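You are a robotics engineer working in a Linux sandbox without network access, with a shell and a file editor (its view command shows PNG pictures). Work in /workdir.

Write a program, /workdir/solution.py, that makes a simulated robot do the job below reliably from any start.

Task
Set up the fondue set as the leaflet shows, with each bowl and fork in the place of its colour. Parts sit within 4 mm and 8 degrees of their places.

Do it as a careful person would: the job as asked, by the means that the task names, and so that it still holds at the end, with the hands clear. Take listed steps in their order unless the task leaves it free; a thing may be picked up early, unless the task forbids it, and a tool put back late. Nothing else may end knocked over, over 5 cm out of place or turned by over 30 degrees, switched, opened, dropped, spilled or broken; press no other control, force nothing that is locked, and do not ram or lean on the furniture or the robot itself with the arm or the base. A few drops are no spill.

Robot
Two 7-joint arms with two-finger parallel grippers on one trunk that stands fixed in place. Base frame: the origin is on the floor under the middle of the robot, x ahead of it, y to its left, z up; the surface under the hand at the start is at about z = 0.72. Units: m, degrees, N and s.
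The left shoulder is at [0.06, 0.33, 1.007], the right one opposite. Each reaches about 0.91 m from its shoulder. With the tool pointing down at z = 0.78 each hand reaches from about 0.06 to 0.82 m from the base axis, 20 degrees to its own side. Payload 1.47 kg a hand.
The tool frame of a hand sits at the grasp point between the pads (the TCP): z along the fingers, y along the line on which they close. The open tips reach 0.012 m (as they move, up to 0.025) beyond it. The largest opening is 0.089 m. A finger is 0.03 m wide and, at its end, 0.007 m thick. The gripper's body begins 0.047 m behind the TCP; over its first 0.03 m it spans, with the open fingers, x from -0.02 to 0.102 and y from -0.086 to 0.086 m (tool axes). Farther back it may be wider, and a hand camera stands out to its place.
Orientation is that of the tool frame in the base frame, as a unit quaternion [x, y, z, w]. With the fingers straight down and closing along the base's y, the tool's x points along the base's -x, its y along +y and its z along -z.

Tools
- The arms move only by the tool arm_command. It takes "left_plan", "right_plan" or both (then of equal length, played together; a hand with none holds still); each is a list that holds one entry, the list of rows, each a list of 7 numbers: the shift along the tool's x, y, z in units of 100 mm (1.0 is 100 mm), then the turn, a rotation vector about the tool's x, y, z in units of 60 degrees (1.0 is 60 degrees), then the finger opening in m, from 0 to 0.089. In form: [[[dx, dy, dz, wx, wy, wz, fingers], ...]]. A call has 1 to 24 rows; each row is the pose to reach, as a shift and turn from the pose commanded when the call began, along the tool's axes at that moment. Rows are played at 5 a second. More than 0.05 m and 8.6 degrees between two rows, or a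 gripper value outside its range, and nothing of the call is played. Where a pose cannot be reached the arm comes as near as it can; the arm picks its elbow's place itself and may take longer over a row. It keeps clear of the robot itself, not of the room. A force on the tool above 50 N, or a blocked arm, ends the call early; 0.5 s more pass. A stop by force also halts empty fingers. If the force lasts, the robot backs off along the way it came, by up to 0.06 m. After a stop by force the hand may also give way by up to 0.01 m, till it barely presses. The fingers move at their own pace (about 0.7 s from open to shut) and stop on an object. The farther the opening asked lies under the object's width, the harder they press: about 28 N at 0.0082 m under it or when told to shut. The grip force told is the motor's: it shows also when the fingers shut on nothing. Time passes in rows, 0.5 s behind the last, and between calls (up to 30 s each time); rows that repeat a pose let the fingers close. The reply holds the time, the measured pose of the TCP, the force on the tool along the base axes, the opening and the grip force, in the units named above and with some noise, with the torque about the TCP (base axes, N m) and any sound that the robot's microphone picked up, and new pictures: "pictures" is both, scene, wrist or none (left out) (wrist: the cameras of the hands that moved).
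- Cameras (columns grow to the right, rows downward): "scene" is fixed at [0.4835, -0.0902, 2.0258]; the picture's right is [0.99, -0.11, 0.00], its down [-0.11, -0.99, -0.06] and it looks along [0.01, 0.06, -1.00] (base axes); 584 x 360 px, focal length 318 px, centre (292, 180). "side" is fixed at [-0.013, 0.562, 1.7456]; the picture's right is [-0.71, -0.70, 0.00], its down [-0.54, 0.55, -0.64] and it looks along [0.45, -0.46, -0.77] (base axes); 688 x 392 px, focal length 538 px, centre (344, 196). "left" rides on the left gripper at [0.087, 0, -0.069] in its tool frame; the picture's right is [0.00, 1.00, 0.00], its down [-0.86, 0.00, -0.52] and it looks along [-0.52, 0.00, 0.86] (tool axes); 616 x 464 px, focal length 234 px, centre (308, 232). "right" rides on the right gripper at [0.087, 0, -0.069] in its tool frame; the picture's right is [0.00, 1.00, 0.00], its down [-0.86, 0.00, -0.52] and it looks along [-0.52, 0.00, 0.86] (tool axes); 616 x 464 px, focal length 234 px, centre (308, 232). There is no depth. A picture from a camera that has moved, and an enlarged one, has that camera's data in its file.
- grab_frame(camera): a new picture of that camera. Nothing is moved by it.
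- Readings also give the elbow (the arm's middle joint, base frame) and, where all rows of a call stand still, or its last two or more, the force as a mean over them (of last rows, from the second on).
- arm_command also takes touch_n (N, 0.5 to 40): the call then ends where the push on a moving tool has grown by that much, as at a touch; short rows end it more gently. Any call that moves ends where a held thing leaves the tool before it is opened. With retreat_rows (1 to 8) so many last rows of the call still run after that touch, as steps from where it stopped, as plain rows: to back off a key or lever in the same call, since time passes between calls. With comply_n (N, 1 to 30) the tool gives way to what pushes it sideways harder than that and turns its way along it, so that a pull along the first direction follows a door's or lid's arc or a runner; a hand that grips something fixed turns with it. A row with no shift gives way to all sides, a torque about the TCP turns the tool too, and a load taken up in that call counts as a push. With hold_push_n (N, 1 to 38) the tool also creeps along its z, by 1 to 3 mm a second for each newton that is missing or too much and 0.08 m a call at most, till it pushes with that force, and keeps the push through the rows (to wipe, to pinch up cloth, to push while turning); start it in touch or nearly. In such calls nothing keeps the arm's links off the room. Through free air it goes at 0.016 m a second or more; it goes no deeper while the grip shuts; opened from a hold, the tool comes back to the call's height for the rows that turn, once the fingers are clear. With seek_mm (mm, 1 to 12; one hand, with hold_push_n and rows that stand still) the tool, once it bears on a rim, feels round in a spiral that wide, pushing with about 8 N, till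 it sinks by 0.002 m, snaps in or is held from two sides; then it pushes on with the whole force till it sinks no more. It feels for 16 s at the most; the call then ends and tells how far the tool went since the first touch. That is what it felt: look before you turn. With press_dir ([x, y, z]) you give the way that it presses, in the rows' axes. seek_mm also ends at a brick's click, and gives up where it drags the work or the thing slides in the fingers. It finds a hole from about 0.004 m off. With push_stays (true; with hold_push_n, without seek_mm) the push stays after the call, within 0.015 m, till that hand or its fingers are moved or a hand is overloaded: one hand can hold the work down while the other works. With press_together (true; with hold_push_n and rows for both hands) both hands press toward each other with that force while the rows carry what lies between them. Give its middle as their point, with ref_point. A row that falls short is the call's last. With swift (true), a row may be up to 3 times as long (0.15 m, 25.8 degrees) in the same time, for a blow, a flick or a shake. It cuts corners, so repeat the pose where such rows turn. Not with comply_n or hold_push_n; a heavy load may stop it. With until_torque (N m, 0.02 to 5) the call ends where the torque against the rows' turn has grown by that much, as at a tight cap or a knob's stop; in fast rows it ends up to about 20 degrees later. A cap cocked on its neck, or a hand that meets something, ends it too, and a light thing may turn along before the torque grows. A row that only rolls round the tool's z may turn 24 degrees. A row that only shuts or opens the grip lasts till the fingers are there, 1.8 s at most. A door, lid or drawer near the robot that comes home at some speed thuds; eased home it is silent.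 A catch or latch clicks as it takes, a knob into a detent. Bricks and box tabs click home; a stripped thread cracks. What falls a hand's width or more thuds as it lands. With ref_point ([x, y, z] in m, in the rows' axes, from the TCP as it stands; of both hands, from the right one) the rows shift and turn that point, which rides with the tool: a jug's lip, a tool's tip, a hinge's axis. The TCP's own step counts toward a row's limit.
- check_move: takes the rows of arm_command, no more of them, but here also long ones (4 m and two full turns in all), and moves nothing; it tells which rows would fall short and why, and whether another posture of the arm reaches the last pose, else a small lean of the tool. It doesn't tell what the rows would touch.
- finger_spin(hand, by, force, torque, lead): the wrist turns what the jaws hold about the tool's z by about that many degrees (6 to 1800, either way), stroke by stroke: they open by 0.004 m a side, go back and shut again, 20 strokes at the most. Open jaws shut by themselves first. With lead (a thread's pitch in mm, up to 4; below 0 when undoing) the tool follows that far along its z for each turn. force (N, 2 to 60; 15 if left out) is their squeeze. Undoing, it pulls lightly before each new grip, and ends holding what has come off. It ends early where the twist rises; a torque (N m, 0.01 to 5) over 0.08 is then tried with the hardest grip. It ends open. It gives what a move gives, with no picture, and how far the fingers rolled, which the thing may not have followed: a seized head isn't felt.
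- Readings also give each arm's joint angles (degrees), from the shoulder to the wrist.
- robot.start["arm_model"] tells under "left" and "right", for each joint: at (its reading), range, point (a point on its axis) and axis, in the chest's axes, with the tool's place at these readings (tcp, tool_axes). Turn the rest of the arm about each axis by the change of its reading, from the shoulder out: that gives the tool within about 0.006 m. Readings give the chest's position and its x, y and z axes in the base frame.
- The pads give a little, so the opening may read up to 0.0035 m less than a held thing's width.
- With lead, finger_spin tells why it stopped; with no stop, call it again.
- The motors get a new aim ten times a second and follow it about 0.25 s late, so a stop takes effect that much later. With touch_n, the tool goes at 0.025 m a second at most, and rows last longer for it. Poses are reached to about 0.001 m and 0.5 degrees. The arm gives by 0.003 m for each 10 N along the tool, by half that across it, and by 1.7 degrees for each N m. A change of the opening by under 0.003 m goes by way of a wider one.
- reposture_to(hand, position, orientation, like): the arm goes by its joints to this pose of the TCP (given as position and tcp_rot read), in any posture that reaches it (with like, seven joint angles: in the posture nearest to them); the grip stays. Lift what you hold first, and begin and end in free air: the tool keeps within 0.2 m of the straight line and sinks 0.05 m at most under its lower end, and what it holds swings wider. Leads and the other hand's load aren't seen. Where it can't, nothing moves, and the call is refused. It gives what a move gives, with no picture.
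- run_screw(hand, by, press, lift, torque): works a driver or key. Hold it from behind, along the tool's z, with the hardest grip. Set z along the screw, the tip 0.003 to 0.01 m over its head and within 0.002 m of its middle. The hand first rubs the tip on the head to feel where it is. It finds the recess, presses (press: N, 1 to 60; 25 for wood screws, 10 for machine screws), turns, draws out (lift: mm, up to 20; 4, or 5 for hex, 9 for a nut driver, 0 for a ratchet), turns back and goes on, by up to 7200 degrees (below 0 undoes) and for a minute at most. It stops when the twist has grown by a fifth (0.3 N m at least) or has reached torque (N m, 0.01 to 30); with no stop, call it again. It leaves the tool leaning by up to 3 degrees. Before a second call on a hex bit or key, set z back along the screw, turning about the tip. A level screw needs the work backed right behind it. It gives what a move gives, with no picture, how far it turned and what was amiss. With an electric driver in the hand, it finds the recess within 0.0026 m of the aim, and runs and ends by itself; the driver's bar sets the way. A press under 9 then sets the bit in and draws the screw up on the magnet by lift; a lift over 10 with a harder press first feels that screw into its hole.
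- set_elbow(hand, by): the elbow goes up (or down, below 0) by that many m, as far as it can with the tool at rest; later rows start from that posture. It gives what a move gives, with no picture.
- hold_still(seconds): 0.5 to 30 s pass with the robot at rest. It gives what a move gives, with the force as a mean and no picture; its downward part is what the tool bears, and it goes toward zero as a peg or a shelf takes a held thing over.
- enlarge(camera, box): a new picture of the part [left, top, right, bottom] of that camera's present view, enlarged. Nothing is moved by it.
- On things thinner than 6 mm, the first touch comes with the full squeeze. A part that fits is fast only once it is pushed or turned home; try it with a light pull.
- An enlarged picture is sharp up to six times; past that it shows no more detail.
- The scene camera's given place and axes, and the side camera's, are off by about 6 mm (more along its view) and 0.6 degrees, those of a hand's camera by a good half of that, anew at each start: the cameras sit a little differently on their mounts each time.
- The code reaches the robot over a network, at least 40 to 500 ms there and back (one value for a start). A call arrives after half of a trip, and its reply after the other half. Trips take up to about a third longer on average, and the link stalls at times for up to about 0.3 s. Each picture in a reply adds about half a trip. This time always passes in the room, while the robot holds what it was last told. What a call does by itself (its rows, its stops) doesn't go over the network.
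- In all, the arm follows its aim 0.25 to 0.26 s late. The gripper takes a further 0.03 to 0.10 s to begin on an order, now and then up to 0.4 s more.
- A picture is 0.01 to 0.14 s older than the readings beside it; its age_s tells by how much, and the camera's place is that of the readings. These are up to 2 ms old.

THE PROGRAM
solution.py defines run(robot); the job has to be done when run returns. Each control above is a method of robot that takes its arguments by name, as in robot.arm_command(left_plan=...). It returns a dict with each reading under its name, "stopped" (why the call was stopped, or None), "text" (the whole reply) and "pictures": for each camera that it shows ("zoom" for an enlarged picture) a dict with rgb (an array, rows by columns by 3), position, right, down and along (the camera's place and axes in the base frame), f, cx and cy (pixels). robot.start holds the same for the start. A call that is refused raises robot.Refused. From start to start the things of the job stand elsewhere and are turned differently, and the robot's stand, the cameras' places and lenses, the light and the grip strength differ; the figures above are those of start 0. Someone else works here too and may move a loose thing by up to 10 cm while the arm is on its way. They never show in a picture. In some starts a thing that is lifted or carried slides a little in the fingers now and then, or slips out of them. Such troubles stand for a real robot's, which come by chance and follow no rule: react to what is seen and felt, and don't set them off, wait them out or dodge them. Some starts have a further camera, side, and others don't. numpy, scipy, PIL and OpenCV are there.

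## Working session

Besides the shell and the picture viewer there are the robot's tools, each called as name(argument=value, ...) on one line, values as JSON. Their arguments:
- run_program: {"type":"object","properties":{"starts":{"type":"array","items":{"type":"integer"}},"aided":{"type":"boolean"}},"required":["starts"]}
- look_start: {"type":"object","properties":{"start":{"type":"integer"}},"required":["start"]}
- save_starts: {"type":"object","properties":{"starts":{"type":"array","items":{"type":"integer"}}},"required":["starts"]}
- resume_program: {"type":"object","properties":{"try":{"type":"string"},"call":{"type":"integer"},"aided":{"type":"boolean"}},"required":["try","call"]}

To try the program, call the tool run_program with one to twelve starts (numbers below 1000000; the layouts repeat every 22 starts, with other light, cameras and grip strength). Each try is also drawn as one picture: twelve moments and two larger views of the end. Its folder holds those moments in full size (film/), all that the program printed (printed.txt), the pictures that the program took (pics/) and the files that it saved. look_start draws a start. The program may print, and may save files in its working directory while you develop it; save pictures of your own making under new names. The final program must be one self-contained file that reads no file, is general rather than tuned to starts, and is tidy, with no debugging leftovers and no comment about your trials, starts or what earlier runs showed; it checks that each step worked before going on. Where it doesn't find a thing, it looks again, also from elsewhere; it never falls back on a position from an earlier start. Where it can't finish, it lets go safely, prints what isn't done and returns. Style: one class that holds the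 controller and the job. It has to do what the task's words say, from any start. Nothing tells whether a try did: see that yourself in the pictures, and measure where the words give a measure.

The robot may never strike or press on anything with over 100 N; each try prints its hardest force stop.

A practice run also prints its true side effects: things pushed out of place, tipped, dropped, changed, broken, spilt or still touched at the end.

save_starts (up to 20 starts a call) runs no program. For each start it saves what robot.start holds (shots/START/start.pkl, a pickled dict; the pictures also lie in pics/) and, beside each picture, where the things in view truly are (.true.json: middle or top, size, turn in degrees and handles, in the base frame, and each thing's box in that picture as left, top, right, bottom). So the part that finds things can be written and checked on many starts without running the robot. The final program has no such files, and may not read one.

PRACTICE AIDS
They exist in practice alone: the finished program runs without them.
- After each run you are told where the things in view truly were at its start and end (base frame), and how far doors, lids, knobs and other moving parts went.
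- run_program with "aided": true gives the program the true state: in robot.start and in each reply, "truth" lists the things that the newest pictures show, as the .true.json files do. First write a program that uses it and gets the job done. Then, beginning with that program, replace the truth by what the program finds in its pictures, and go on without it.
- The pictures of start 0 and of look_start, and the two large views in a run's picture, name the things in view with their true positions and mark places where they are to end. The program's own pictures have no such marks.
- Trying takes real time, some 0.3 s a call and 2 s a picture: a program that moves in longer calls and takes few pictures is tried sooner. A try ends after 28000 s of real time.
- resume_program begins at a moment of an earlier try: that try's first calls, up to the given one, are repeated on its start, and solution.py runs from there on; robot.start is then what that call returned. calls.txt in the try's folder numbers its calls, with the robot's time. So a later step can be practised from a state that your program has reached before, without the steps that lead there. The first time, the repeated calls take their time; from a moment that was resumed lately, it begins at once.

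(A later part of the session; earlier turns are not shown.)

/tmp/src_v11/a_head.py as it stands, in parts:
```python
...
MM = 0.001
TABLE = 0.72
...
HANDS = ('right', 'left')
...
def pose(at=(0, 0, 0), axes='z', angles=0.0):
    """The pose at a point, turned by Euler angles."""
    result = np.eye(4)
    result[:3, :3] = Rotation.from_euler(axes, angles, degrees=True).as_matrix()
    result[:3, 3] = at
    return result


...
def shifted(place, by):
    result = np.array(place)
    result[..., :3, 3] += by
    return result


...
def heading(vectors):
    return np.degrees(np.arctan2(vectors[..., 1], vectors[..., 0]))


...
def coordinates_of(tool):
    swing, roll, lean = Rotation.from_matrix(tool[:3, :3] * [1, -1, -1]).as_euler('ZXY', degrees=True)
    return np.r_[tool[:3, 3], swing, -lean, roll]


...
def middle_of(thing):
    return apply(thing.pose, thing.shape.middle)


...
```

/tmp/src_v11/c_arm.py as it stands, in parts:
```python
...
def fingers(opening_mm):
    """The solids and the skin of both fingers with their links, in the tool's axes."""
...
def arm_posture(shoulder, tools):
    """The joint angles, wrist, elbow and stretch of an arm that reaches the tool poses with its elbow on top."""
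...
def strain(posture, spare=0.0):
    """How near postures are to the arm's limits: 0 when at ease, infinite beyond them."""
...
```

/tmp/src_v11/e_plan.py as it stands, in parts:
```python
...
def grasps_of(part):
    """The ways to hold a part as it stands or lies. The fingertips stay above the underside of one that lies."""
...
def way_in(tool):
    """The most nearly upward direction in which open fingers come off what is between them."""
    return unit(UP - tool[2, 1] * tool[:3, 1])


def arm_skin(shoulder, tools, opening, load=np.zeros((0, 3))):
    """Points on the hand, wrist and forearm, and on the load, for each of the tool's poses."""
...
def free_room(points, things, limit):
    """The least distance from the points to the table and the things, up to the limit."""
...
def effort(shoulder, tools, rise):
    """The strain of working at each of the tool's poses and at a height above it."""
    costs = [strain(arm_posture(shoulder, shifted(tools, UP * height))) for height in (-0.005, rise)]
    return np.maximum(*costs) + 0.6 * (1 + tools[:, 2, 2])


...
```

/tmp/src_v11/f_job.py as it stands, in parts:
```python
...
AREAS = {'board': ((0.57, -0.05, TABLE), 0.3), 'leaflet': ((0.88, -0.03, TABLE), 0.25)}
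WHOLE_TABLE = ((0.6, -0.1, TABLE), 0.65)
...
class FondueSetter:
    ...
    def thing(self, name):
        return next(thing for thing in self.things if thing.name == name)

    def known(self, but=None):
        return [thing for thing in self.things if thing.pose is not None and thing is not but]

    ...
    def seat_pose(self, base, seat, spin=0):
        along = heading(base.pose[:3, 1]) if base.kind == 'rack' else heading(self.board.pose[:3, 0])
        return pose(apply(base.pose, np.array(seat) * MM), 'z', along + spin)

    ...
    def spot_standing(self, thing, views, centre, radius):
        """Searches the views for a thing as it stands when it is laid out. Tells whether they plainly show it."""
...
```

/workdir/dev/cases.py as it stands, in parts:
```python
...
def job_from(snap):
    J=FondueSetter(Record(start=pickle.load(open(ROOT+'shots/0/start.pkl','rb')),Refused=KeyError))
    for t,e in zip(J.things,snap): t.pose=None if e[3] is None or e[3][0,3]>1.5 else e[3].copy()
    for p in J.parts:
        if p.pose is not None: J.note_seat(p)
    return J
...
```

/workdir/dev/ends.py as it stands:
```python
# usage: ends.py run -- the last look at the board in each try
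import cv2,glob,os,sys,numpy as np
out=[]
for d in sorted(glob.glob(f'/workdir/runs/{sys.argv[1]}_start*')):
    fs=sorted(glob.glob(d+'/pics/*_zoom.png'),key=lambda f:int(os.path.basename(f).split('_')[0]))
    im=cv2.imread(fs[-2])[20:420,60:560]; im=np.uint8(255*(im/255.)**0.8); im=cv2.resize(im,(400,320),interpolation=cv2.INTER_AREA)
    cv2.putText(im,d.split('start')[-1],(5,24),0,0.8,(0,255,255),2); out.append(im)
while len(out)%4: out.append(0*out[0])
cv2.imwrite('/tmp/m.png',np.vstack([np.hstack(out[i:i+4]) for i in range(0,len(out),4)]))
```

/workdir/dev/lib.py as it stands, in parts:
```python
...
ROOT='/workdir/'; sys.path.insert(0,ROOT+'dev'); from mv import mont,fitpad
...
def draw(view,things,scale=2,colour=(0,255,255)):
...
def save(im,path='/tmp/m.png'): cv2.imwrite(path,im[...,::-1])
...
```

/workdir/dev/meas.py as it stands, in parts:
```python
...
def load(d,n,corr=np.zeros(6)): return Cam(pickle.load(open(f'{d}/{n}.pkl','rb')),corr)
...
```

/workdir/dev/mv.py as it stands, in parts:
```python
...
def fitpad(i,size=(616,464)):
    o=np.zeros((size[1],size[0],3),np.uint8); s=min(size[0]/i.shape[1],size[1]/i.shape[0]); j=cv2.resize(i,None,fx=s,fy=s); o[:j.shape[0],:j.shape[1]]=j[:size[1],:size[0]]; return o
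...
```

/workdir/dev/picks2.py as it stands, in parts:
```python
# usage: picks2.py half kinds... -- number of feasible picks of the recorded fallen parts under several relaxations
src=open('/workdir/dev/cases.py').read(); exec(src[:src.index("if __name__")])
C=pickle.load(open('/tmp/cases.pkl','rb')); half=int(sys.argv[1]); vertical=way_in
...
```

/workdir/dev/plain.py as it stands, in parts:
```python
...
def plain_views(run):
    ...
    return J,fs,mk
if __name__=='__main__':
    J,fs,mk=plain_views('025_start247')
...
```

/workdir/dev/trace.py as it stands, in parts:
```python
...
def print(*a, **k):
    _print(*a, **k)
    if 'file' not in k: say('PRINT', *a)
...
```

```bash
cd /workdir && cat > /tmp/chk.py <<'E'
import numpy as np
# start: board x y yaw | legs | cup | tea | ring(+yaw) | pot(+yaw) | lid | red bowl, red fork(+yaw), yellow bowl, yellow fork, green bowl, green fork, blue bowl   (mm)
D='''270 508 -34 -172 462 3 542 15 512 -60 505 -13 504 -13 505 -14 -52 499 18 -172 505 -13 610 43 591 -108 -174 622 -41 544 -115 -173 401 -71 496 -121 -172 389 12
271 623 -27 -179 623 -54 663 17 581 15 623 -6 623 -7 623 -7 -59 623 24 -178 623 -8 733 38 697 -111 -179 736 -46 649 -111 -179 512 -51 600 -112 -178 509 33
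272 591 -108 4 635 -149 554 -155 590 -81 593 -128 593 -127 593 -128 -116 596 -159 4 595 -128 483 -178 513 -29 -176 479 -95 561 -25 -176 702 -78 609 -21 -176 707 -162
273 479 -25 11 528 -60 448 -76 474 2 483 -45 483 -45 484 -45 -108 489 -75 11 485 -43 382 -107 392 44 -169 366 -26 439 54 -165 585 18 486 63 -169 601 -63
274 604 -23 -98 566 23 630 -27 554 -57 584 -21 585 -21 584 -21 -98 554 -16 -98 584 -21 558 96 698 35 -98 642 85 691 -12 -96 609 -137 684 -60 -99 526 -125
275 552 -29 -91 508 -69 509 12 580 -30 533 -30 533 -30 533 -29 -91 501 -27 -91 532 -29 493 84 639 41 -90 576 81 638 -6 -91 572 -141 637 -54 -92 487 -140
276 492 -32 -87 451 -75 519 -30 446 6 471 -33 471 -34 472 -33 -86 441 -36 -87 473 -34 424 76 572 46 -86 507 81 576 -2 -86 520 -143 579 -50 -87 437 -148
277 638 -120 -94 591 -157 597 -76 665 -121 618 -118 619 -117 618 -118 -94 586 -118 -93 617 -118 583 -4 728 -53 -93 668 -9 724 -101 -93 651 -233 721 -150 -94 568 -227
278 513 -4 -174 468 35 516 -31 550 43 511 17 511 17 512 16 -54 509 46 -174 513 15 619 69 593 -81 -175 627 -14 546 -86 -174 405 -38 498 -91 -175 396 47
279 524 -68 2 486 -113 567 -110 523 -41 525 -88 524 -87 526 -88 -117 528 -120 3 526 -88 415 -136 449 14 2 412 -51 497 16 3 635 -42 544 18 3 639 -126
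280 676 -132 95 716 -88 723 -169 649 -135 697 -131 697 -130 696 -130 -25 727 -126 95 696 -130 748 -239 597 -211 -85 663 -246 594 -163 -85 645 -22 590 -115 -85 730 -16
281 622 -15 -94 581 29 575 -52 649 -17 602 -13 602 -14 602 -13 -94 571 -12 -94 604 -14 569 101 712 50 -94 652 95 708 2 -95 635 -128 705 -45 -95 551 -122'''
import sys
if len(sys.argv)>1: D=open(sys.argv[1]).read().strip()
w=lambda a,p:abs((a+p/2)%p-p/2)
for l in D.split('\n'):
    v=iter(map(float,l.split())); n=lambda k:np.array([next(v) for _ in range(k)])
    s=int(next(v)); c=n(2); y=next(v); R=np.array([[np.cos(np.radians(y)),-np.sin(np.radians(y))],[np.sin(np.radians(y)),np.cos(np.radians(y))]])
    loc=lambda:(n(2)-c)@R+[0,20]; e=[];a=[]
    H=47*np.array([[np.cos(t),np.sin(t)] for t in np.radians([90,210,330])])
    for _ in range(3): e.append(np.linalg.norm(H-loc(),axis=1).min())
    for want,per in [((0,0),0),((0,0),0),((0,0),120),((0,-31.5),360),((0,0),0),((-112,-42),0),((-72,105),180),((-112,42),0),((-24,105),180),((112,42),0),((24,105),180),((112,-42),0)]:
        e.append(np.linalg.norm(loc()-want))
        if per: a.append(w(next(v)-y,per))
    print(s,f'worst {max(e):.1f} mm {max(a):.0f} deg')
E
python /tmp/chk.py; python dev/ends.py 030
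```

```text
270 worst 2.1 mm 2 deg
271 worst 1.4 mm 1 deg
272 worst 2.6 mm 0 deg
273 worst 2.7 mm 4 deg
274 worst 1.6 mm 2 deg
275 worst 1.7 mm 1 deg
276 worst 2.0 mm 1 deg
277 worst 1.9 mm 1 deg
278 worst 2.3 mm 1 deg
279 worst 2.3 mm 1 deg
280 worst 2.2 mm 0 deg
281 worst 2.0 mm 1 deg
```

View /tmp/m.png

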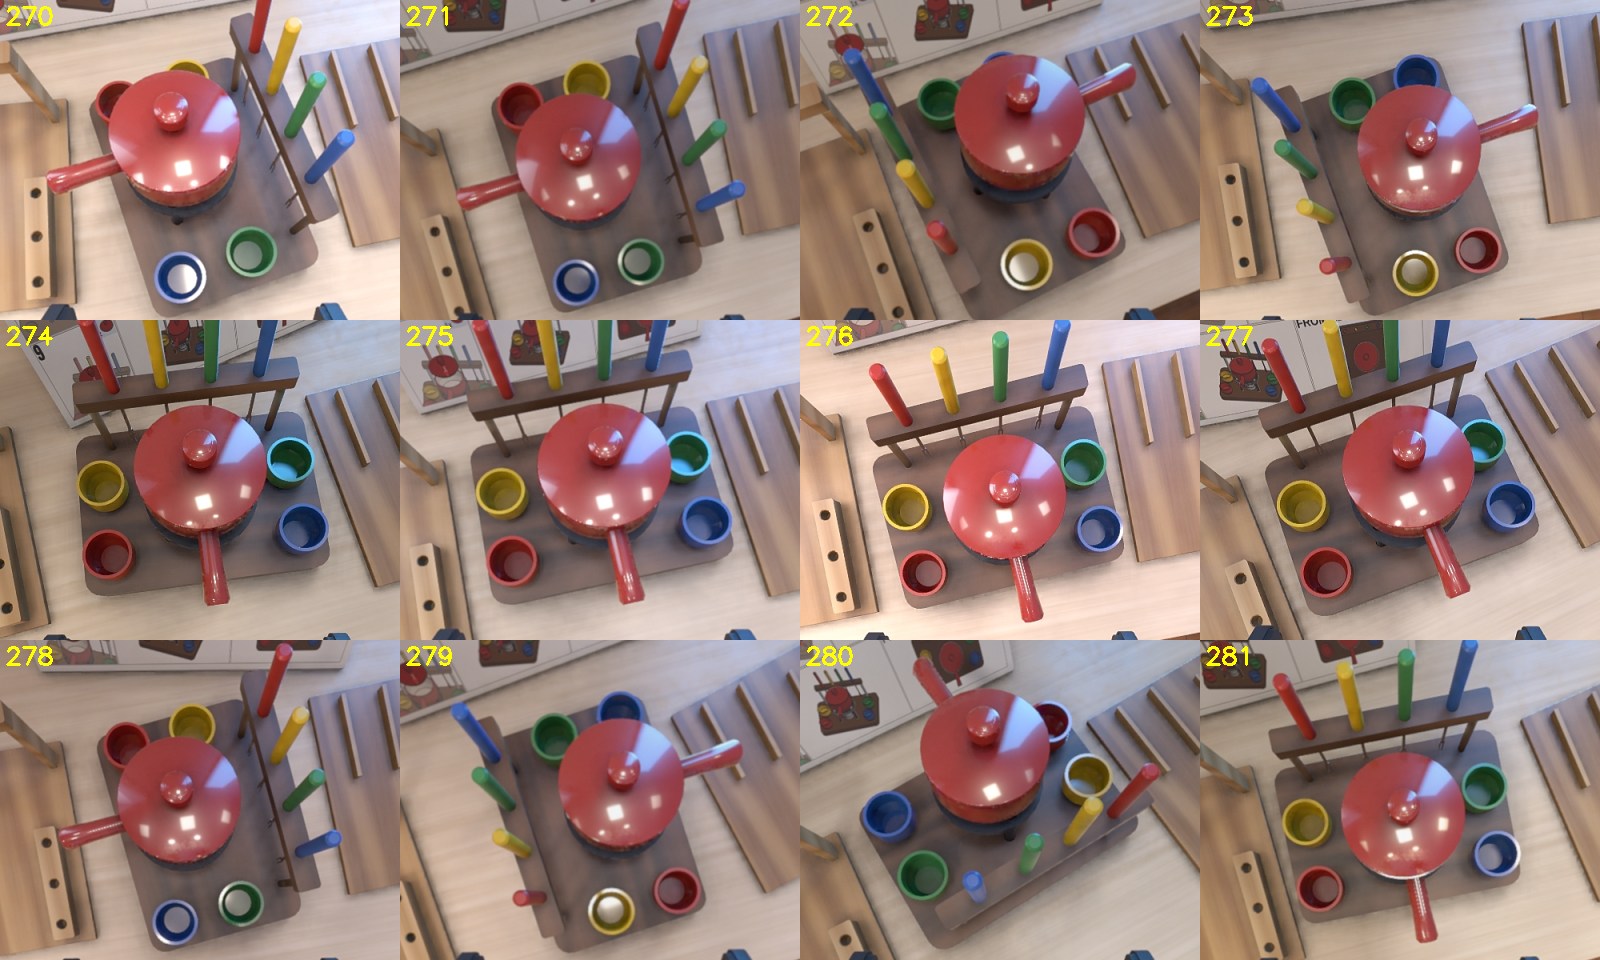

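run_program(starts=[282,283,284,285,286,287,288,289,290,291])

```text
start 282: the program ran to its end; ended at 1075 s after 455 calls; force stops 0; side effects: none; picture: runs/031_start282/film.png
truly, at the start (base frame, m): fondue board middle [0.504, 0.025, 0.779], turned -82.0 degrees; stand leg middle [0.365, 0.245, 0.768], turned -90.0 degrees; stand leg middle [0.42, 0.245, 0.768], turned -90.0 degrees; stand leg middle [0.475, 0.245, 0.768], turned -90.0 degrees; candle cup middle [0.296, -0.401, 0.732], turned 70.0 degrees; tea light middle [0.38, -0.487, 0.728], turned 36.0 degrees; pot ring middle [0.576, -0.245, 0.744], turned -91.0 degrees; fondue pot middle [0.32, -0.244, 0.75], turned 63.0 degrees; fondue lid middle [0.616, -0.424, 0.753], turned 103.0 degrees; red dip bowl middle [0.387, 0.449, 0.745], turned -73.0 degrees; red fondue fork middle [0.59, 0.295, 0.824], turned -90.0 degrees; yellow dip bowl middle [0.328, 0.037, 0.741], turned -74.0 degrees; yellow fondue fork middle [0.59, 0.395, 0.824], turned -90.0 degrees; green dip bowl middle [0.476, 0.463, 0.741], turned -77.0 degrees; green fondue fork middle [0.59, 0.245, 0.824], turned -90.0 degrees; blue dip bowl middle [0.771, 0.43, 0.741], turned -147.0 degrees
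truly, at the end (base frame, m): fondue board middle [0.504, 0.025, 0.779], turned -82.0 degrees; stand leg middle [0.455, 0.059, 0.77], turned -92.0 degrees; stand leg middle [0.466, -0.022, 0.77], turned -92.0 degrees; stand leg middle [0.531, 0.029, 0.77], turned -91.0 degrees; candle cup middle [0.483, 0.022, 0.744], turned 33.0 degrees; tea light middle [0.483, 0.023, 0.756], turned 33.0 degrees; pot ring middle [0.484, 0.022, 0.804], turned -82.0 degrees; fondue pot middle [0.453, 0.018, 0.831], turned -82.0 degrees; fondue lid middle [0.484, 0.022, 0.875], turned 99.0 degrees; red dip bowl middle [0.426, 0.127, 0.753], turned -73.0 degrees; red fondue fork middle [0.578, 0.109, 0.83], turned -81.0 degrees; yellow dip bowl middle [0.509, 0.14, 0.753], turned -113.0 degrees; yellow fondue fork middle [0.584, 0.061, 0.83], turned -82.0 degrees; green dip bowl middle [0.541, -0.083, 0.753], turned -125.0 degrees; green fondue fork middle [0.592, 0.014, 0.83], turned -80.0 degrees; blue dip bowl middle [0.458, -0.095, 0.753], turned -138.0 degrees
Setback: the grip on the cup missed.
Setback: the blue bowl is not where it was.
The fondue set is set up.

start 283: the program ran to its end; ended at 985 s after 388 calls; force stops 0; side effects: none; picture: runs/031_start283/film.png
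truly, at the start (base frame, m): fondue board middle [0.53, -0.028, 0.779], turned -88.0 degrees; stand leg middle [0.415, 0.195, 0.768], turned -90.0 degrees; stand leg middle [0.47, 0.195, 0.768], turned -90.0 degrees; stand leg middle [0.525, 0.195, 0.768], turned -90.0 degrees; candle cup middle [0.373, -0.44, 0.737], turned -107.0 degrees; tea light middle [0.474, -0.247, 0.736], turned -115.0 degrees; pot ring middle [0.597, -0.278, 0.744], turned -90.0 degrees; fondue pot middle [0.373, -0.293, 0.756], turned 179.0 degrees; fondue lid middle [0.6, -0.478, 0.75], turned -163.0 degrees; red dip bowl middle [0.82, 0.199, 0.741], turned 102.0 degrees; red fondue fork middle [0.64, 0.245, 0.824], turned -90.0 degrees; yellow dip bowl middle [0.567, 0.256, 0.749], turned -84.0 degrees; yellow fondue fork middle [0.64, 0.345, 0.824], turned -90.0 degrees; green dip bowl middle [0.325, 0.329, 0.741], turned -102.0 degrees; green fondue fork middle [0.64, 0.195, 0.824], turned -90.0 degrees; blue dip bowl middle [0.338, 0.1, 0.741], turned 123.0 degrees
truly, at the end (base frame, m): fondue board middle [0.53, -0.03, 0.779], turned -88.0 degrees; stand leg middle [0.489, -0.073, 0.77], turned -78.0 degrees; stand leg middle [0.557, -0.029, 0.77], turned -85.0 degrees; stand leg middle [0.485, 0.008, 0.77], turned -88.0 degrees; candle cup middle [0.511, -0.031, 0.744], turned -163.0 degrees; tea light middle [0.511, -0.03, 0.756], turned -111.0 degrees; pot ring middle [0.511, -0.031, 0.804], turned -88.0 degrees; fondue pot middle [0.48, -0.031, 0.831], turned -88.0 degrees; fondue lid middle [0.512, -0.031, 0.875], turned -163.0 degrees; red dip bowl middle [0.464, 0.08, 0.753], turned 46.0 degrees; red fondue fork middle [0.613, 0.045, 0.83], turned -87.0 degrees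; yellow dip bowl middle [0.548, 0.083, 0.753], turned -140.0 degrees; yellow fondue fork middle [0.614, -0.003, 0.83], turned -88.0 degrees; green dip bowl middle [0.556, -0.142, 0.753], turned -101.0 degrees; green fondue fork middle [0.616, -0.051, 0.83], turned -87.0 degrees; blue dip bowl middle [0.473, -0.145, 0.753], turned 125.0 degrees
The fondue set is set up.

start 284: the program ran to its end; ended at 939 s after 388 calls; force stops 0; side effects: none; picture: runs/031_start284/film.png
truly, at the start (base frame, m): fondue board middle [0.553, -0.02, 0.779], turned -96.0 degrees; stand leg middle [0.415, 0.195, 0.768], turned -90.0 degrees; stand leg middle [0.47, 0.195, 0.768], turned -90.0 degrees; stand leg middle [0.525, 0.195, 0.768], turned -90.0 degrees; candle cup middle [0.45, -0.534, 0.732], turned -117.0 degrees; tea light middle [0.376, -0.475, 0.728], turned 177.0 degrees; pot ring middle [0.592, -0.267, 0.744], turned -91.0 degrees; fondue pot middle [0.449, -0.297, 0.758], turned -1.0 degrees; fondue lid middle [0.62, -0.461, 0.751], turned -35.0 degrees; red dip bowl middle [0.836, 0.266, 0.741], turned 117.0 degrees; red fondue fork middle [0.64, 0.245, 0.824], turned -90.0 degrees; yellow dip bowl middle [0.334, 0.155, 0.741], turned -140.0 degrees; yellow fondue fork middle [0.64, 0.345, 0.824], turned -90.0 degrees; green dip bowl middle [0.554, 0.256, 0.749], turned -111.0 degrees; green fondue fork middle [0.64, 0.195, 0.824], turned -90.0 degrees; blue dip bowl middle [0.344, 0.049, 0.741], turned 123.0 degrees
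truly, at the end (base frame, m): fondue board middle [0.553, -0.02, 0.779], turned -96.0 degrees; stand leg middle [0.505, -0.055, 0.77], turned -86.0 degrees; stand leg middle [0.514, 0.025, 0.77], turned -86.0 degrees; stand leg middle [0.58, -0.023, 0.77], turned -96.0 degrees; candle cup middle [0.532, -0.017, 0.744], turned -118.0 degrees; tea light middle [0.532, -0.017, 0.756], turned 119.0 degrees; pot ring middle [0.533, -0.018, 0.804], turned -95.0 degrees; fondue pot middle [0.502, -0.013, 0.831], turned -96.0 degrees; fondue lid middle [0.534, -0.018, 0.875], turned -30.0 degrees; red dip bowl middle [0.503, 0.099, 0.753], turned 63.0 degrees; red fondue fork middle [0.645, 0.042, 0.83], turned -97.0 degrees; yellow dip bowl middle [0.586, 0.089, 0.753], turned 155.0 degrees; yellow fondue fork middle [0.64, -0.005, 0.83], turned -97.0 degrees; green dip bowl middle [0.562, -0.133, 0.753], turned -115.0 degrees; green fondue fork middle [0.634, -0.053, 0.83], turned -97.0 degrees; blue dip bowl middle [0.48, -0.124, 0.753], turned 127.0 degrees
The fondue set is set up.

start 285: the program ran to its end; ended at 1007 s after 406 calls; force stops 0; side effects: none; picture: runs/031_start285/film.png
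truly, at the start (base frame, m): fondue board middle [0.533, 0.028, 0.779], turned -94.0 degrees; stand leg middle [0.376, 0.247, 0.768], turned -89.0 degrees; stand leg middle [0.431, 0.248, 0.768], turned -89.0 degrees; stand leg middle [0.486, 0.249, 0.768], turned -89.0 degrees; candle cup middle [0.291, -0.385, 0.732], turned 58.0 degrees; tea light middle [0.447, -0.451, 0.728], turned 5.0 degrees; pot ring middle [0.547, -0.228, 0.744], turned -90.0 degrees; fondue pot middle [0.281, -0.153, 0.75], turned -27.0 degrees; fondue lid middle [0.568, -0.428, 0.75], turned -79.0 degrees; red dip bowl middle [0.387, 0.451, 0.745], turned 110.0 degrees; red fondue fork middle [0.6, 0.301, 0.824], turned -89.0 degrees; yellow dip bowl middle [0.543, 0.409, 0.749], turned 168.0 degrees; yellow fondue fork middle [0.599, 0.401, 0.824], turned -89.0 degrees; green dip bowl middle [0.31, 0.02, 0.741], turned 139.0 degrees; green fondue fork middle [0.601, 0.251, 0.824], turned -89.0 degrees; blue dip bowl middle [0.807, 0.306, 0.741], turned 140.0 degrees
truly, at the end (base frame, m): fondue board middle [0.533, 0.028, 0.779], turned -94.0 degrees; stand leg middle [0.492, 0.072, 0.77], turned -94.0 degrees; stand leg middle [0.487, -0.01, 0.77], turned -94.0 degrees; stand leg middle [0.559, 0.026, 0.77], turned -104.0 degrees; candle cup middle [0.513, 0.03, 0.744], turned 24.0 degrees; tea light middle [0.513, 0.03, 0.756], turned -8.0 degrees; pot ring middle [0.513, 0.029, 0.804], turned -94.0 degrees; fondue pot middle [0.482, 0.031, 0.831], turned -91.0 degrees; fondue lid middle [0.514, 0.029, 0.875], turned -83.0 degrees; red dip bowl middle [0.479, 0.143, 0.753], turned 105.0 degrees; red fondue fork middle [0.622, 0.095, 0.83], turned -95.0 degrees; yellow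 dip bowl middle [0.563, 0.139, 0.753], turned 132.0 degrees; yellow fondue fork middle [0.62, 0.047, 0.83], turned -94.0 degrees; green dip bowl middle [0.548, -0.086, 0.753], turned 134.0 degrees; green fondue fork middle [0.616, -0.001, 0.83], turned -95.0 degrees; blue dip bowl middle [0.464, -0.08, 0.753], turned 175.0 degrees
Setback: the grip on the tea light missed.
Setback: the tea light is not where it was.
The fondue set is set up.

start 286: the program ran to its end; ended at 1188 s after 421 calls; force stops 0; side effects: none; picture: runs/031_start286/film.png
truly, at the start (base frame, m): fondue board middle [0.544, -0.08, 0.779], turned -1.0 degrees; stand leg middle [0.415, 0.195, 0.768], turned -90.0 degrees; stand leg middle [0.47, 0.195, 0.768], turned -90.0 degrees; stand leg middle [0.525, 0.195, 0.768], turned -90.0 degrees; candle cup middle [0.378, -0.539, 0.732], turned 54.0 degrees; tea light middle [0.312, -0.427, 0.728], turned -75.0 degrees; pot ring middle [0.597, -0.278, 0.744], turned -90.0 degrees; fondue pot middle [0.455, -0.31, 0.758], turned 0.0 degrees; fondue lid middle [0.537, -0.471, 0.75], turned -90.0 degrees; red dip bowl middle [0.499, 0.082, 0.741], turned -45.0 degrees; red fondue fork middle [0.64, 0.245, 0.824], turned -90.0 degrees; yellow dip bowl middle [0.647, 0.408, 0.741], turned -33.0 degrees; yellow fondue fork middle [0.64, 0.345, 0.824], turned -90.0 degrees; green dip bowl middle [0.36, 0.101, 0.741], turned -15.0 degrees; green fondue fork middle [0.64, 0.195, 0.824], turned -90.0 degrees; blue dip bowl middle [0.521, 0.252, 0.749], turned -32.0 degrees
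truly, at the end (base frame, m): fondue board middle [0.544, -0.08, 0.779], turned -1.0 degrees; stand leg middle [0.502, -0.123, 0.77], turned -90.0 degrees; stand leg middle [0.544, -0.053, 0.77], turned -91.0 degrees; stand leg middle [0.583, -0.125, 0.77], turned -93.0 degrees; candle cup middle [0.544, -0.101, 0.744], turned 67.0 degrees; tea light middle [0.544, -0.101, 0.756], turned -80.0 degrees; pot ring middle [0.544, -0.1, 0.804], turned -121.0 degrees; fondue pot middle [0.543, -0.131, 0.831], turned -1.0 degrees; fondue lid middle [0.544, -0.1, 0.875], turned -94.0 degrees; red dip bowl middle [0.431, -0.14, 0.753], turned -44.0 degrees; red fondue fork middle [0.473, 0.005, 0.83], turned 0.0 degrees; yellow dip bowl middle [0.431, -0.057, 0.753], turned 65.0 degrees; yellow fondue fork middle [0.521, 0.006, 0.83], turned 0.0 degrees; green dip bowl middle [0.657, -0.06, 0.753], turned -38.0 degrees; green fondue fork middle [0.569, 0.004, 0.83], turned 0.0 degrees; blue dip bowl middle [0.654, -0.143, 0.753], turned -12.0 degrees
Setback: the grip on the lid missed.
Setback: the lid is not where it was.
The fondue set is set up.

start 287: the program ran to its end; ended at 1222 s after 465 calls; force stops 0; side effects: none; picture: runs/031_start287/film.png
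truly, at the start (base frame, m): fondue board middle [0.574, -0.12, 0.779], turned 178.0 degrees; stand leg middle [0.515, 0.095, 0.768], turned -90.0 degrees; stand leg middle [0.57, 0.095, 0.768], turned -90.0 degrees; stand leg middle [0.625, 0.095, 0.768], turned -90.0 degrees; candle cup middle [0.432, -0.426, 0.732], turned 109.0 degrees; tea light middle [0.576, -0.582, 0.733], turned 180.0 degrees; pot ring middle [0.701, -0.371, 0.744], turned -87.0 degrees; fondue pot middle [0.561, -0.411, 0.758], turned 3.0 degrees; fondue lid middle [0.709, -0.499, 0.757], turned -87.0 degrees; red dip bowl middle [0.43, 0.226, 0.741], turned 118.0 degrees; red fondue fork middle [0.74, 0.145, 0.824], turned -90.0 degrees; yellow dip bowl middle [0.839, 0.191, 0.741], turned -4.0 degrees; yellow fondue fork middle [0.74, 0.245, 0.824], turned -90.0 degrees; green dip bowl middle [0.678, 0.264, 0.749], turned 176.0 degrees; green fondue fork middle [0.74, 0.095, 0.824], turned -90.0 degrees; blue dip bowl middle [0.424, 0.131, 0.741], turned -44.0 degrees
truly, at the end (base frame, m): fondue board middle [0.574, -0.12, 0.779], turned 178.0 degrees; stand leg middle [0.534, -0.075, 0.77], turned -92.0 degrees; stand leg middle [0.615, -0.077, 0.77], turned -92.0 degrees; stand leg middle [0.573, -0.147, 0.77], turned -62.0 degrees; candle cup middle [0.575, -0.1, 0.744], turned 105.0 degrees; tea light middle [0.575, -0.099, 0.756], turned -172.0 degrees; pot ring middle [0.574, -0.1, 0.804], turned -62.0 degrees; fondue pot middle [0.577, -0.069, 0.831], turned 178.0 degrees; fondue lid middle [0.575, -0.1, 0.875], turned -88.0 degrees; red dip bowl middle [0.687, -0.061, 0.753], turned 120.0 degrees; red fondue fork middle [0.643, -0.207, 0.83], turned -180.0 degrees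; yellow dip bowl middle [0.924, 0.181, 0.741], turned -4.0 degrees; yellow fondue fork middle [0.596, -0.205, 0.83], turned 179.0 degrees; green dip bowl middle [0.461, -0.138, 0.753], turned 127.0 degrees; green fondue fork middle [0.547, -0.204, 0.83], turned 178.0 degrees; blue dip bowl middle [0.464, -0.055, 0.753], turned -43.0 degrees
Setback: the ring slipped out of the fingers.
Setback: the grip on the yellow bowl missed.
Setback: no hand can bring the yellow bowl to its place.
Setback: no hand can bring the yellow bowl to its place.
Setback: no hand can bring the yellow bowl to its place.
Setback: no hand can bring the yellow bowl to its place.
Setback: no hand can bring the yellow bowl to its place.
Setback: no hand can bring the yellow bowl to its place.
Setback: no hand can bring the yellow bowl to its place.
Setback: no hand can bring the yellow bowl to its place.
Not done: yellow bowl.

start 288: the program ran to its end; ended at 1043 s after 386 calls; force stops 0; side effects: none; picture: runs/031_start288/film.png
truly, at the start (base frame, m): fondue board middle [0.543, -0.072, 0.779], turned -175.0 degrees; stand leg middle [0.415, 0.195, 0.768], turned -90.0 degrees; stand leg middle [0.47, 0.195, 0.768], turned -90.0 degrees; stand leg middle [0.525, 0.195, 0.768], turned -90.0 degrees; candle cup middle [0.335, -0.457, 0.732], turned -179.0 degrees; tea light middle [0.463, -0.606, 0.728], turned 92.0 degrees; pot ring middle [0.597, -0.278, 0.744], turned -90.0 degrees; fondue pot middle [0.455, -0.31, 0.758], turned 0.0 degrees; fondue lid middle [0.624, -0.478, 0.75], turned -127.0 degrees; red dip bowl middle [0.409, 0.284, 0.749], turned 88.0 degrees; red fondue fork middle [0.64, 0.245, 0.824], turned -90.0 degrees; yellow dip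 bowl middle [0.579, 0.402, 0.741], turned -24.0 degrees; yellow fondue fork middle [0.64, 0.345, 0.824], turned -90.0 degrees; green dip bowl middle [0.477, 0.375, 0.749], turned -178.0 degrees; green fondue fork middle [0.64, 0.195, 0.824], turned -90.0 degrees; blue dip bowl middle [0.671, 0.102, 0.741], turned -55.0 degrees
truly, at the end (base frame, m): fondue board middle [0.542, -0.07, 0.779], turned -176.0 degrees; stand leg middle [0.498, -0.029, 0.77], turned -86.0 degrees; stand leg middle [0.545, -0.097, 0.77], turned -86.0 degrees; stand leg middle [0.58, -0.023, 0.77], turned -86.0 degrees; candle cup middle [0.541, -0.051, 0.744], turned 176.0 degrees; tea light middle [0.541, -0.051, 0.756], turned 89.0 degrees; pot ring middle [0.541, -0.05, 0.804], turned -55.0 degrees; fondue pot middle [0.538, -0.018, 0.831], turned -175.0 degrees; fondue lid middle [0.541, -0.05, 0.875], turned -131.0 degrees; red dip bowl middle [0.649, 0.001, 0.753], turned 105.0 degrees; red fondue fork middle [0.62, -0.15, 0.83], turned -176.0 degrees; yellow dip bowl middle [0.656, -0.083, 0.753], turned -13.0 degrees; yellow fondue fork middle [0.573, -0.153, 0.83], turned -176.0 degrees; green dip bowl middle [0.432, -0.101, 0.753], turned -170.0 degrees; green fondue fork middle [0.525, -0.157, 0.83], turned -175.0 degrees; blue dip bowl middle [0.427, -0.017, 0.753], turned -130.0 degrees
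The fondue set is set up.

start 289: the program ran to its end; ended at 921 s after 374 calls; force stops 0; side effects: none; picture: runs/031_start289/film.png
truly, at the start (base frame, m): fondue board middle [0.645, -0.08, 0.779], turned -90.0 degrees; stand leg middle [0.553, 0.148, 0.768], turned -82.0 degrees; stand leg middle [0.607, 0.156, 0.768], turned -82.0 degrees; stand leg middle [0.662, 0.163, 0.768], turned -82.0 degrees; candle cup middle [0.43, -0.539, 0.732], turned 22.0 degrees; tea light middle [0.789, -0.227, 0.728], turned -98.0 degrees; pot ring middle [0.699, -0.342, 0.744], turned -93.0 degrees; fondue pot middle [0.429, -0.125, 0.75], turned -145.0 degrees; fondue lid middle [0.461, -0.33, 0.746], turned 148.0 degrees; red dip bowl middle [0.446, 0.289, 0.741], turned 29.0 degrees; red fondue fork middle [0.769, 0.229, 0.824], turned -82.0 degrees; yellow dip bowl middle [0.439, 0.092, 0.741], turned 86.0 degrees; yellow fondue fork middle [0.755, 0.328, 0.824], turned -82.0 degrees; green dip bowl middle [0.618, 0.332, 0.749], turned 91.0 degrees; green fondue fork middle [0.775, 0.179, 0.824], turned -82.0 degrees; blue dip bowl middle [0.645, 0.259, 0.749], turned 85.0 degrees
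truly, at the end (base frame, m): fondue board middle [0.644, -0.08, 0.779], turned -90.0 degrees; stand leg middle [0.6, -0.121, 0.77], turned -80.0 degrees; stand leg middle [0.671, -0.08, 0.77], turned -110.0 degrees; stand leg middle [0.601, -0.039, 0.77], turned -81.0 degrees; candle cup middle [0.624, -0.08, 0.744], turned 19.0 degrees; tea light middle [0.624, -0.079, 0.756], turned -77.0 degrees; pot ring middle [0.625, -0.08, 0.804], turned -91.0 degrees; fondue pot middle [0.594, -0.079, 0.831], turned -90.0 degrees; fondue lid middle [0.625, -0.079, 0.875], turned 148.0 degrees; red dip bowl middle [0.582, 0.032, 0.753], turned 29.0 degrees; red fondue fork middle [0.729, -0.008, 0.83], turned -91.0 degrees; yellow dip bowl middle [0.666, 0.031, 0.753], turned 46.0 degrees; yellow fondue fork middle [0.729, -0.056, 0.83], turned -89.0 degrees; green dip bowl middle [0.665, -0.193, 0.753], turned 113.0 degrees; green fondue fork middle [0.729, -0.105, 0.83], turned -90.0 degrees; blue dip bowl middle [0.582, -0.191, 0.753], turned 89.0 degrees
The fondue set is set up.

start 290: the program ran to its end; ended at 1010 s after 421 calls; force stops 0; side effects: none; picture: runs/031_start290/film.png
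truly, at the start (base frame, m): fondue board middle [0.667, -0.126, 0.779], turned -95.0 degrees; stand leg middle [0.515, 0.095, 0.768], turned -90.0 degrees; stand leg middle [0.57, 0.095, 0.768], turned -90.0 degrees; stand leg middle [0.625, 0.095, 0.768], turned -90.0 degrees; candle cup middle [0.453, -0.203, 0.732], turned -58.0 degrees; tea light middle [0.578, -0.658, 0.728], turned 14.0 degrees; pot ring middle [0.71, -0.383, 0.744], turned -86.0 degrees; fondue pot middle [0.57, -0.424, 0.758], turned 4.0 degrees; fondue lid middle [0.769, -0.554, 0.754], turned 73.0 degrees; red dip bowl middle [0.718, 0.312, 0.741], turned 147.0 degrees; red fondue fork middle [0.74, 0.145, 0.824], turned -90.0 degrees; yellow dip bowl middle [0.449, -0.049, 0.741], turned 39.0 degrees; yellow fondue fork middle [0.74, 0.245, 0.824], turned -90.0 degrees; green dip bowl middle [0.855, 0.244, 0.741], turned -37.0 degrees; green fondue fork middle [0.74, 0.095, 0.824], turned -90.0 degrees; blue dip bowl middle [0.438, 0.224, 0.741], turned 60.0 degrees
truly, at the end (base frame, m): fondue board middle [0.667, -0.126, 0.779], turned -95.0 degrees; stand leg middle [0.621, -0.163, 0.77], turned -85.0 degrees; stand leg middle [0.628, -0.081, 0.77], turned -86.0 degrees; stand leg middle [0.694, -0.128, 0.77], turned -95.0 degrees; candle cup middle [0.648, -0.124, 0.744], turned -56.0 degrees; tea light middle [0.648, -0.123, 0.756], turned 21.0 degrees; pot ring middle [0.648, -0.124, 0.804], turned -95.0 degrees; fondue pot middle [0.617, -0.119, 0.831], turned -96.0 degrees; fondue lid middle [0.648, -0.122, 0.875], turned 68.0 degrees; red dip bowl middle [0.617, -0.008, 0.753], turned 153.0 degrees; red fondue fork middle [0.759, -0.062, 0.83], turned -95.0 degrees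; yellow dip bowl middle [0.7, -0.017, 0.753], turned 106.0 degrees; yellow fondue fork middle [0.755, -0.11, 0.83], turned -96.0 degrees; green dip bowl middle [0.679, -0.239, 0.753], turned -31.0 degrees; green fondue fork middle [0.75, -0.157, 0.83], turned -95.0 degrees; blue dip bowl middle [0.596, -0.232, 0.753], turned 66.0 degrees
The fondue set is set up.

start 291: the program ran to its end; ended at 1004 s after 377 calls; force stops 0; side effects: none; picture: runs/031_start291/film.png
truly, at the start (base frame, m): fondue board middle [0.586, -0.036, 0.779], turned 85.0 degrees; stand leg middle [0.396, 0.187, 0.768], turned -92.0 degrees; stand leg middle [0.451, 0.185, 0.768], turned -92.0 degrees; stand leg middle [0.506, 0.183, 0.768], turned -92.0 degrees; candle cup middle [0.328, -0.519, 0.732], turned 111.0 degrees; tea light middle [0.485, -0.438, 0.736], turned -90.0 degrees; pot ring middle [0.597, -0.278, 0.744], turned -90.0 degrees; fondue pot middle [0.368, -0.3, 0.755], turned 0.0 degrees; fondue lid middle [0.638, -0.484, 0.749], turned 179.0 degrees; red dip bowl middle [0.775, 0.291, 0.741], turned 1.0 degrees; red fondue fork middle [0.623, 0.229, 0.824], turned -92.0 degrees; yellow dip bowl middle [0.566, 0.249, 0.749], turned 26.0 degrees; yellow fondue fork middle [0.627, 0.329, 0.824], turned -92.0 degrees; green dip bowl middle [0.494, 0.409, 0.741], turned 140.0 degrees; green fondue fork middle [0.621, 0.179, 0.824], turned -92.0 degrees; blue dip bowl middle [0.351, 0.255, 0.745], turned -2.0 degrees
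truly, at the end (base frame, m): fondue board middle [0.586, -0.036, 0.779], turned 85.0 degrees; stand leg middle [0.632, 0.0, 0.77], turned -95.0 degrees; stand leg middle [0.626, -0.08, 0.77], turned -95.0 degrees; stand leg middle [0.559, -0.034, 0.77], turned -95.0 degrees; candle cup middle [0.606, -0.037, 0.744], turned 109.0 degrees; tea light middle [0.606, -0.037, 0.756], turned -96.0 degrees; pot ring middle [0.606, -0.038, 0.804], turned -34.0 degrees; fondue pot middle [0.637, -0.042, 0.831], turned 86.0 degrees; fondue lid middle [0.606, -0.04, 0.875], turned -176.0 degrees; red dip bowl middle [0.639, -0.153, 0.753], turned 0.0 degrees; red fondue fork middle [0.496, -0.101, 0.83], turned -95.0 degrees; yellow dip bowl middle [0.555, -0.146, 0.753], turned 43.0 degrees; yellow fondue fork middle [0.5, -0.053, 0.83], turned -95.0 degrees; green dip bowl middle [0.574, 0.077, 0.753], turned 150.0 degrees; green fondue fork middle [0.503, -0.006, 0.83], turned -91.0 degrees; blue dip bowl middle [0.657, 0.069, 0.753], turned -88.0 degrees
The fondue set is set up.
```

```bash
cd /workdir && export OMP_NUM_THREADS=1 OPENBLAS_NUM_THREADS=1 && cat > /tmp/mk287.py <<'E'
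src=open('/workdir/dev/plain.py').read(); exec(src[:src.index("if __name__")])
J,fs,mk=plain_views('031_start287')
views=[mk(f,h) for f,h in zip(fs,['right']*4+['left']*3)]
for t in map(J.thing,('leaflet','rack')): assert J.spot_standing(t,views,*AREAS.get(t.kind,WHOLE_TABLE))
for p in J.parts:
    if p.kind in('pot','lid') or p.name=='red bowl': print(p.name,J.spot_standing(p,views,*WHOLE_TABLE))
    elif p.kind=='fork': print(p.name,J.spot_standing(p,views+[mk(f,'left') for f in fs[13:15]],*WHOLE_TABLE))
    elif p.name!='yellow bowl': p.base=J.thing(p.carrier); p.pose=J.seat_pose(p.base,p.seat); p.done=True
print(J.spot_standing(J.thing('tray'),views,(*middle_of(J.thing('pot'))[:2],TABLE),0.2))
J.thing('yellow bowl').pose=pose((0.924,0.181,TABLE))
os.makedirs('/workdir/runs/999_start287/pics',exist_ok=True)
for h in HANDS: os.system(f'cp /workdir/runs/031_start287/pics/000_{h}.json /workdir/runs/999_start287/pics/')
pickle.dump(dict(views=[dict(call=1,hand='right'),dict(call=2,hand='left')],end=[(t.name,t.kind,t.colour,t.pose) for t in J.things],mounts=J.mounts),open('/workdir/runs/999_start287/trace.pkl','wb'))
print('leaflet',J.thing('leaflet').pose[:3,3],heading(J.thing('leaflet').pose[:3,0]))
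idx=[i for i,f in enumerate(fs) if i>15 and (lambda p:p['position'][0]>0.72 and p['position'][1]>0)(json.load(open(f[:-4]+'.json')))]
print([(i,os.path.basename(fs[i])[:3]) for i in idx])
ims=[fitpad(draw(mk(fs[i],'left'),J.known(),1),500,380) for i in idx[:6]]
while len(ims)<6: ims.append(0*ims[0])
save(np.vstack([np.hstack(ims[:3]),np.hstack(ims[3:])]))
E
python /tmp/mk287.py; python - <<'E'
src=open('/workdir/dev/cases.py').read(); exec(src[:src.index("if __name__")])
J=job_from(pickle.load(open(ROOT+'runs/999_start287/trace.pkl','rb'))['end']); p=J.thing('yellow bowl')
def parts(sh,tool,opening,things):
    heights = np.array([0, 0.012, 0.025, 0.045, 0.07, 0.1])
    points = arm_skin(sh, shifted(np.tile(tool, (6, 1, 1)), heights[:, None] * way_in(tool)), opening)
    tips = points[0, :len(fingers(round(opening / MM))[1])]
    tips[:, 2] = np.maximum(tips[:, 2], tips[:, 2].min() + 7 * MM)
    w=lambda P:min((free_room(P,[t],0.02),t.name) for t in things)
    return w(tips),w(points[0,len(tips):]),w(points[1:,len(tips):]),w(points[1:,:len(tips)])
G=grasps_of(p); T=p.pose@np.array([x.place for x in G]); sh=J.shoulders['left']; R=[]
e=effort(sh,T,0.062); print(len(G),np.isfinite(e).sum(), np.isfinite(strain(arm_posture(sh,T))).sum(), np.isfinite(strain(arm_posture(sh,T),0.2)).sum())
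for x,t,c in zip(G,T,e):
    if np.isfinite(c):
        q=parts(sh,t,x.opening,J.known()); R.append((min(q[0][0]-0.002,q[1][0]-0.003,q[2][0]-0.003,q[3][0]-0.002),x.width,coordinates_of(t)[3:].round(),round(c,1),q))
R.sort(key=lambda r:-r[0])
for r in R[:8]: print('  %.1f'%(r[0]*1000),*r[1:4],[(round(float(a)*1000,1),n) for a,n in r[4]])
E
```

```text
red bowl True
blue fork True
green fork True
yellow fork True
red fork True
pot True
lid True
True
leaflet [ 0.81981326 -0.13820075  0.72507553] 4.082076073120976
[(59, '234'), (60, '236'), (64, '255'), (65, '257'), (66, '266'), (67, '268'), (68, '270'), (69, '272'), (70, '274'), (71, '277'), (72, '279'), (73, '281'), (74, '283'), (82, '315'), (83, '317'), (85, '322'), (86, '324'), (87, '326'), (88, '328'), (89, '330'), (90, '332'), (91, '334'), (92, '336'), (93, '339'), (96, '352'), (97, '355'), (103, '378'), (104, '380'), (110, '402'), (111, '404')]
1620 0 0 43Traceback (most recent call last):
  File "/tmp/mk287.py", line 17, in <module>
    ims=[fitpad(draw(mk(fs[i],'left'),J.known(),1),500,380) for i in idx[:6]]
         ~~~~~~^^^^^^^^^^^^^^^^^^^^^^^^^^^^^^^^^^^^^^^^^^^^
TypeError: fitpad() takes from 1 to 2 positional arguments but 3 were given
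```

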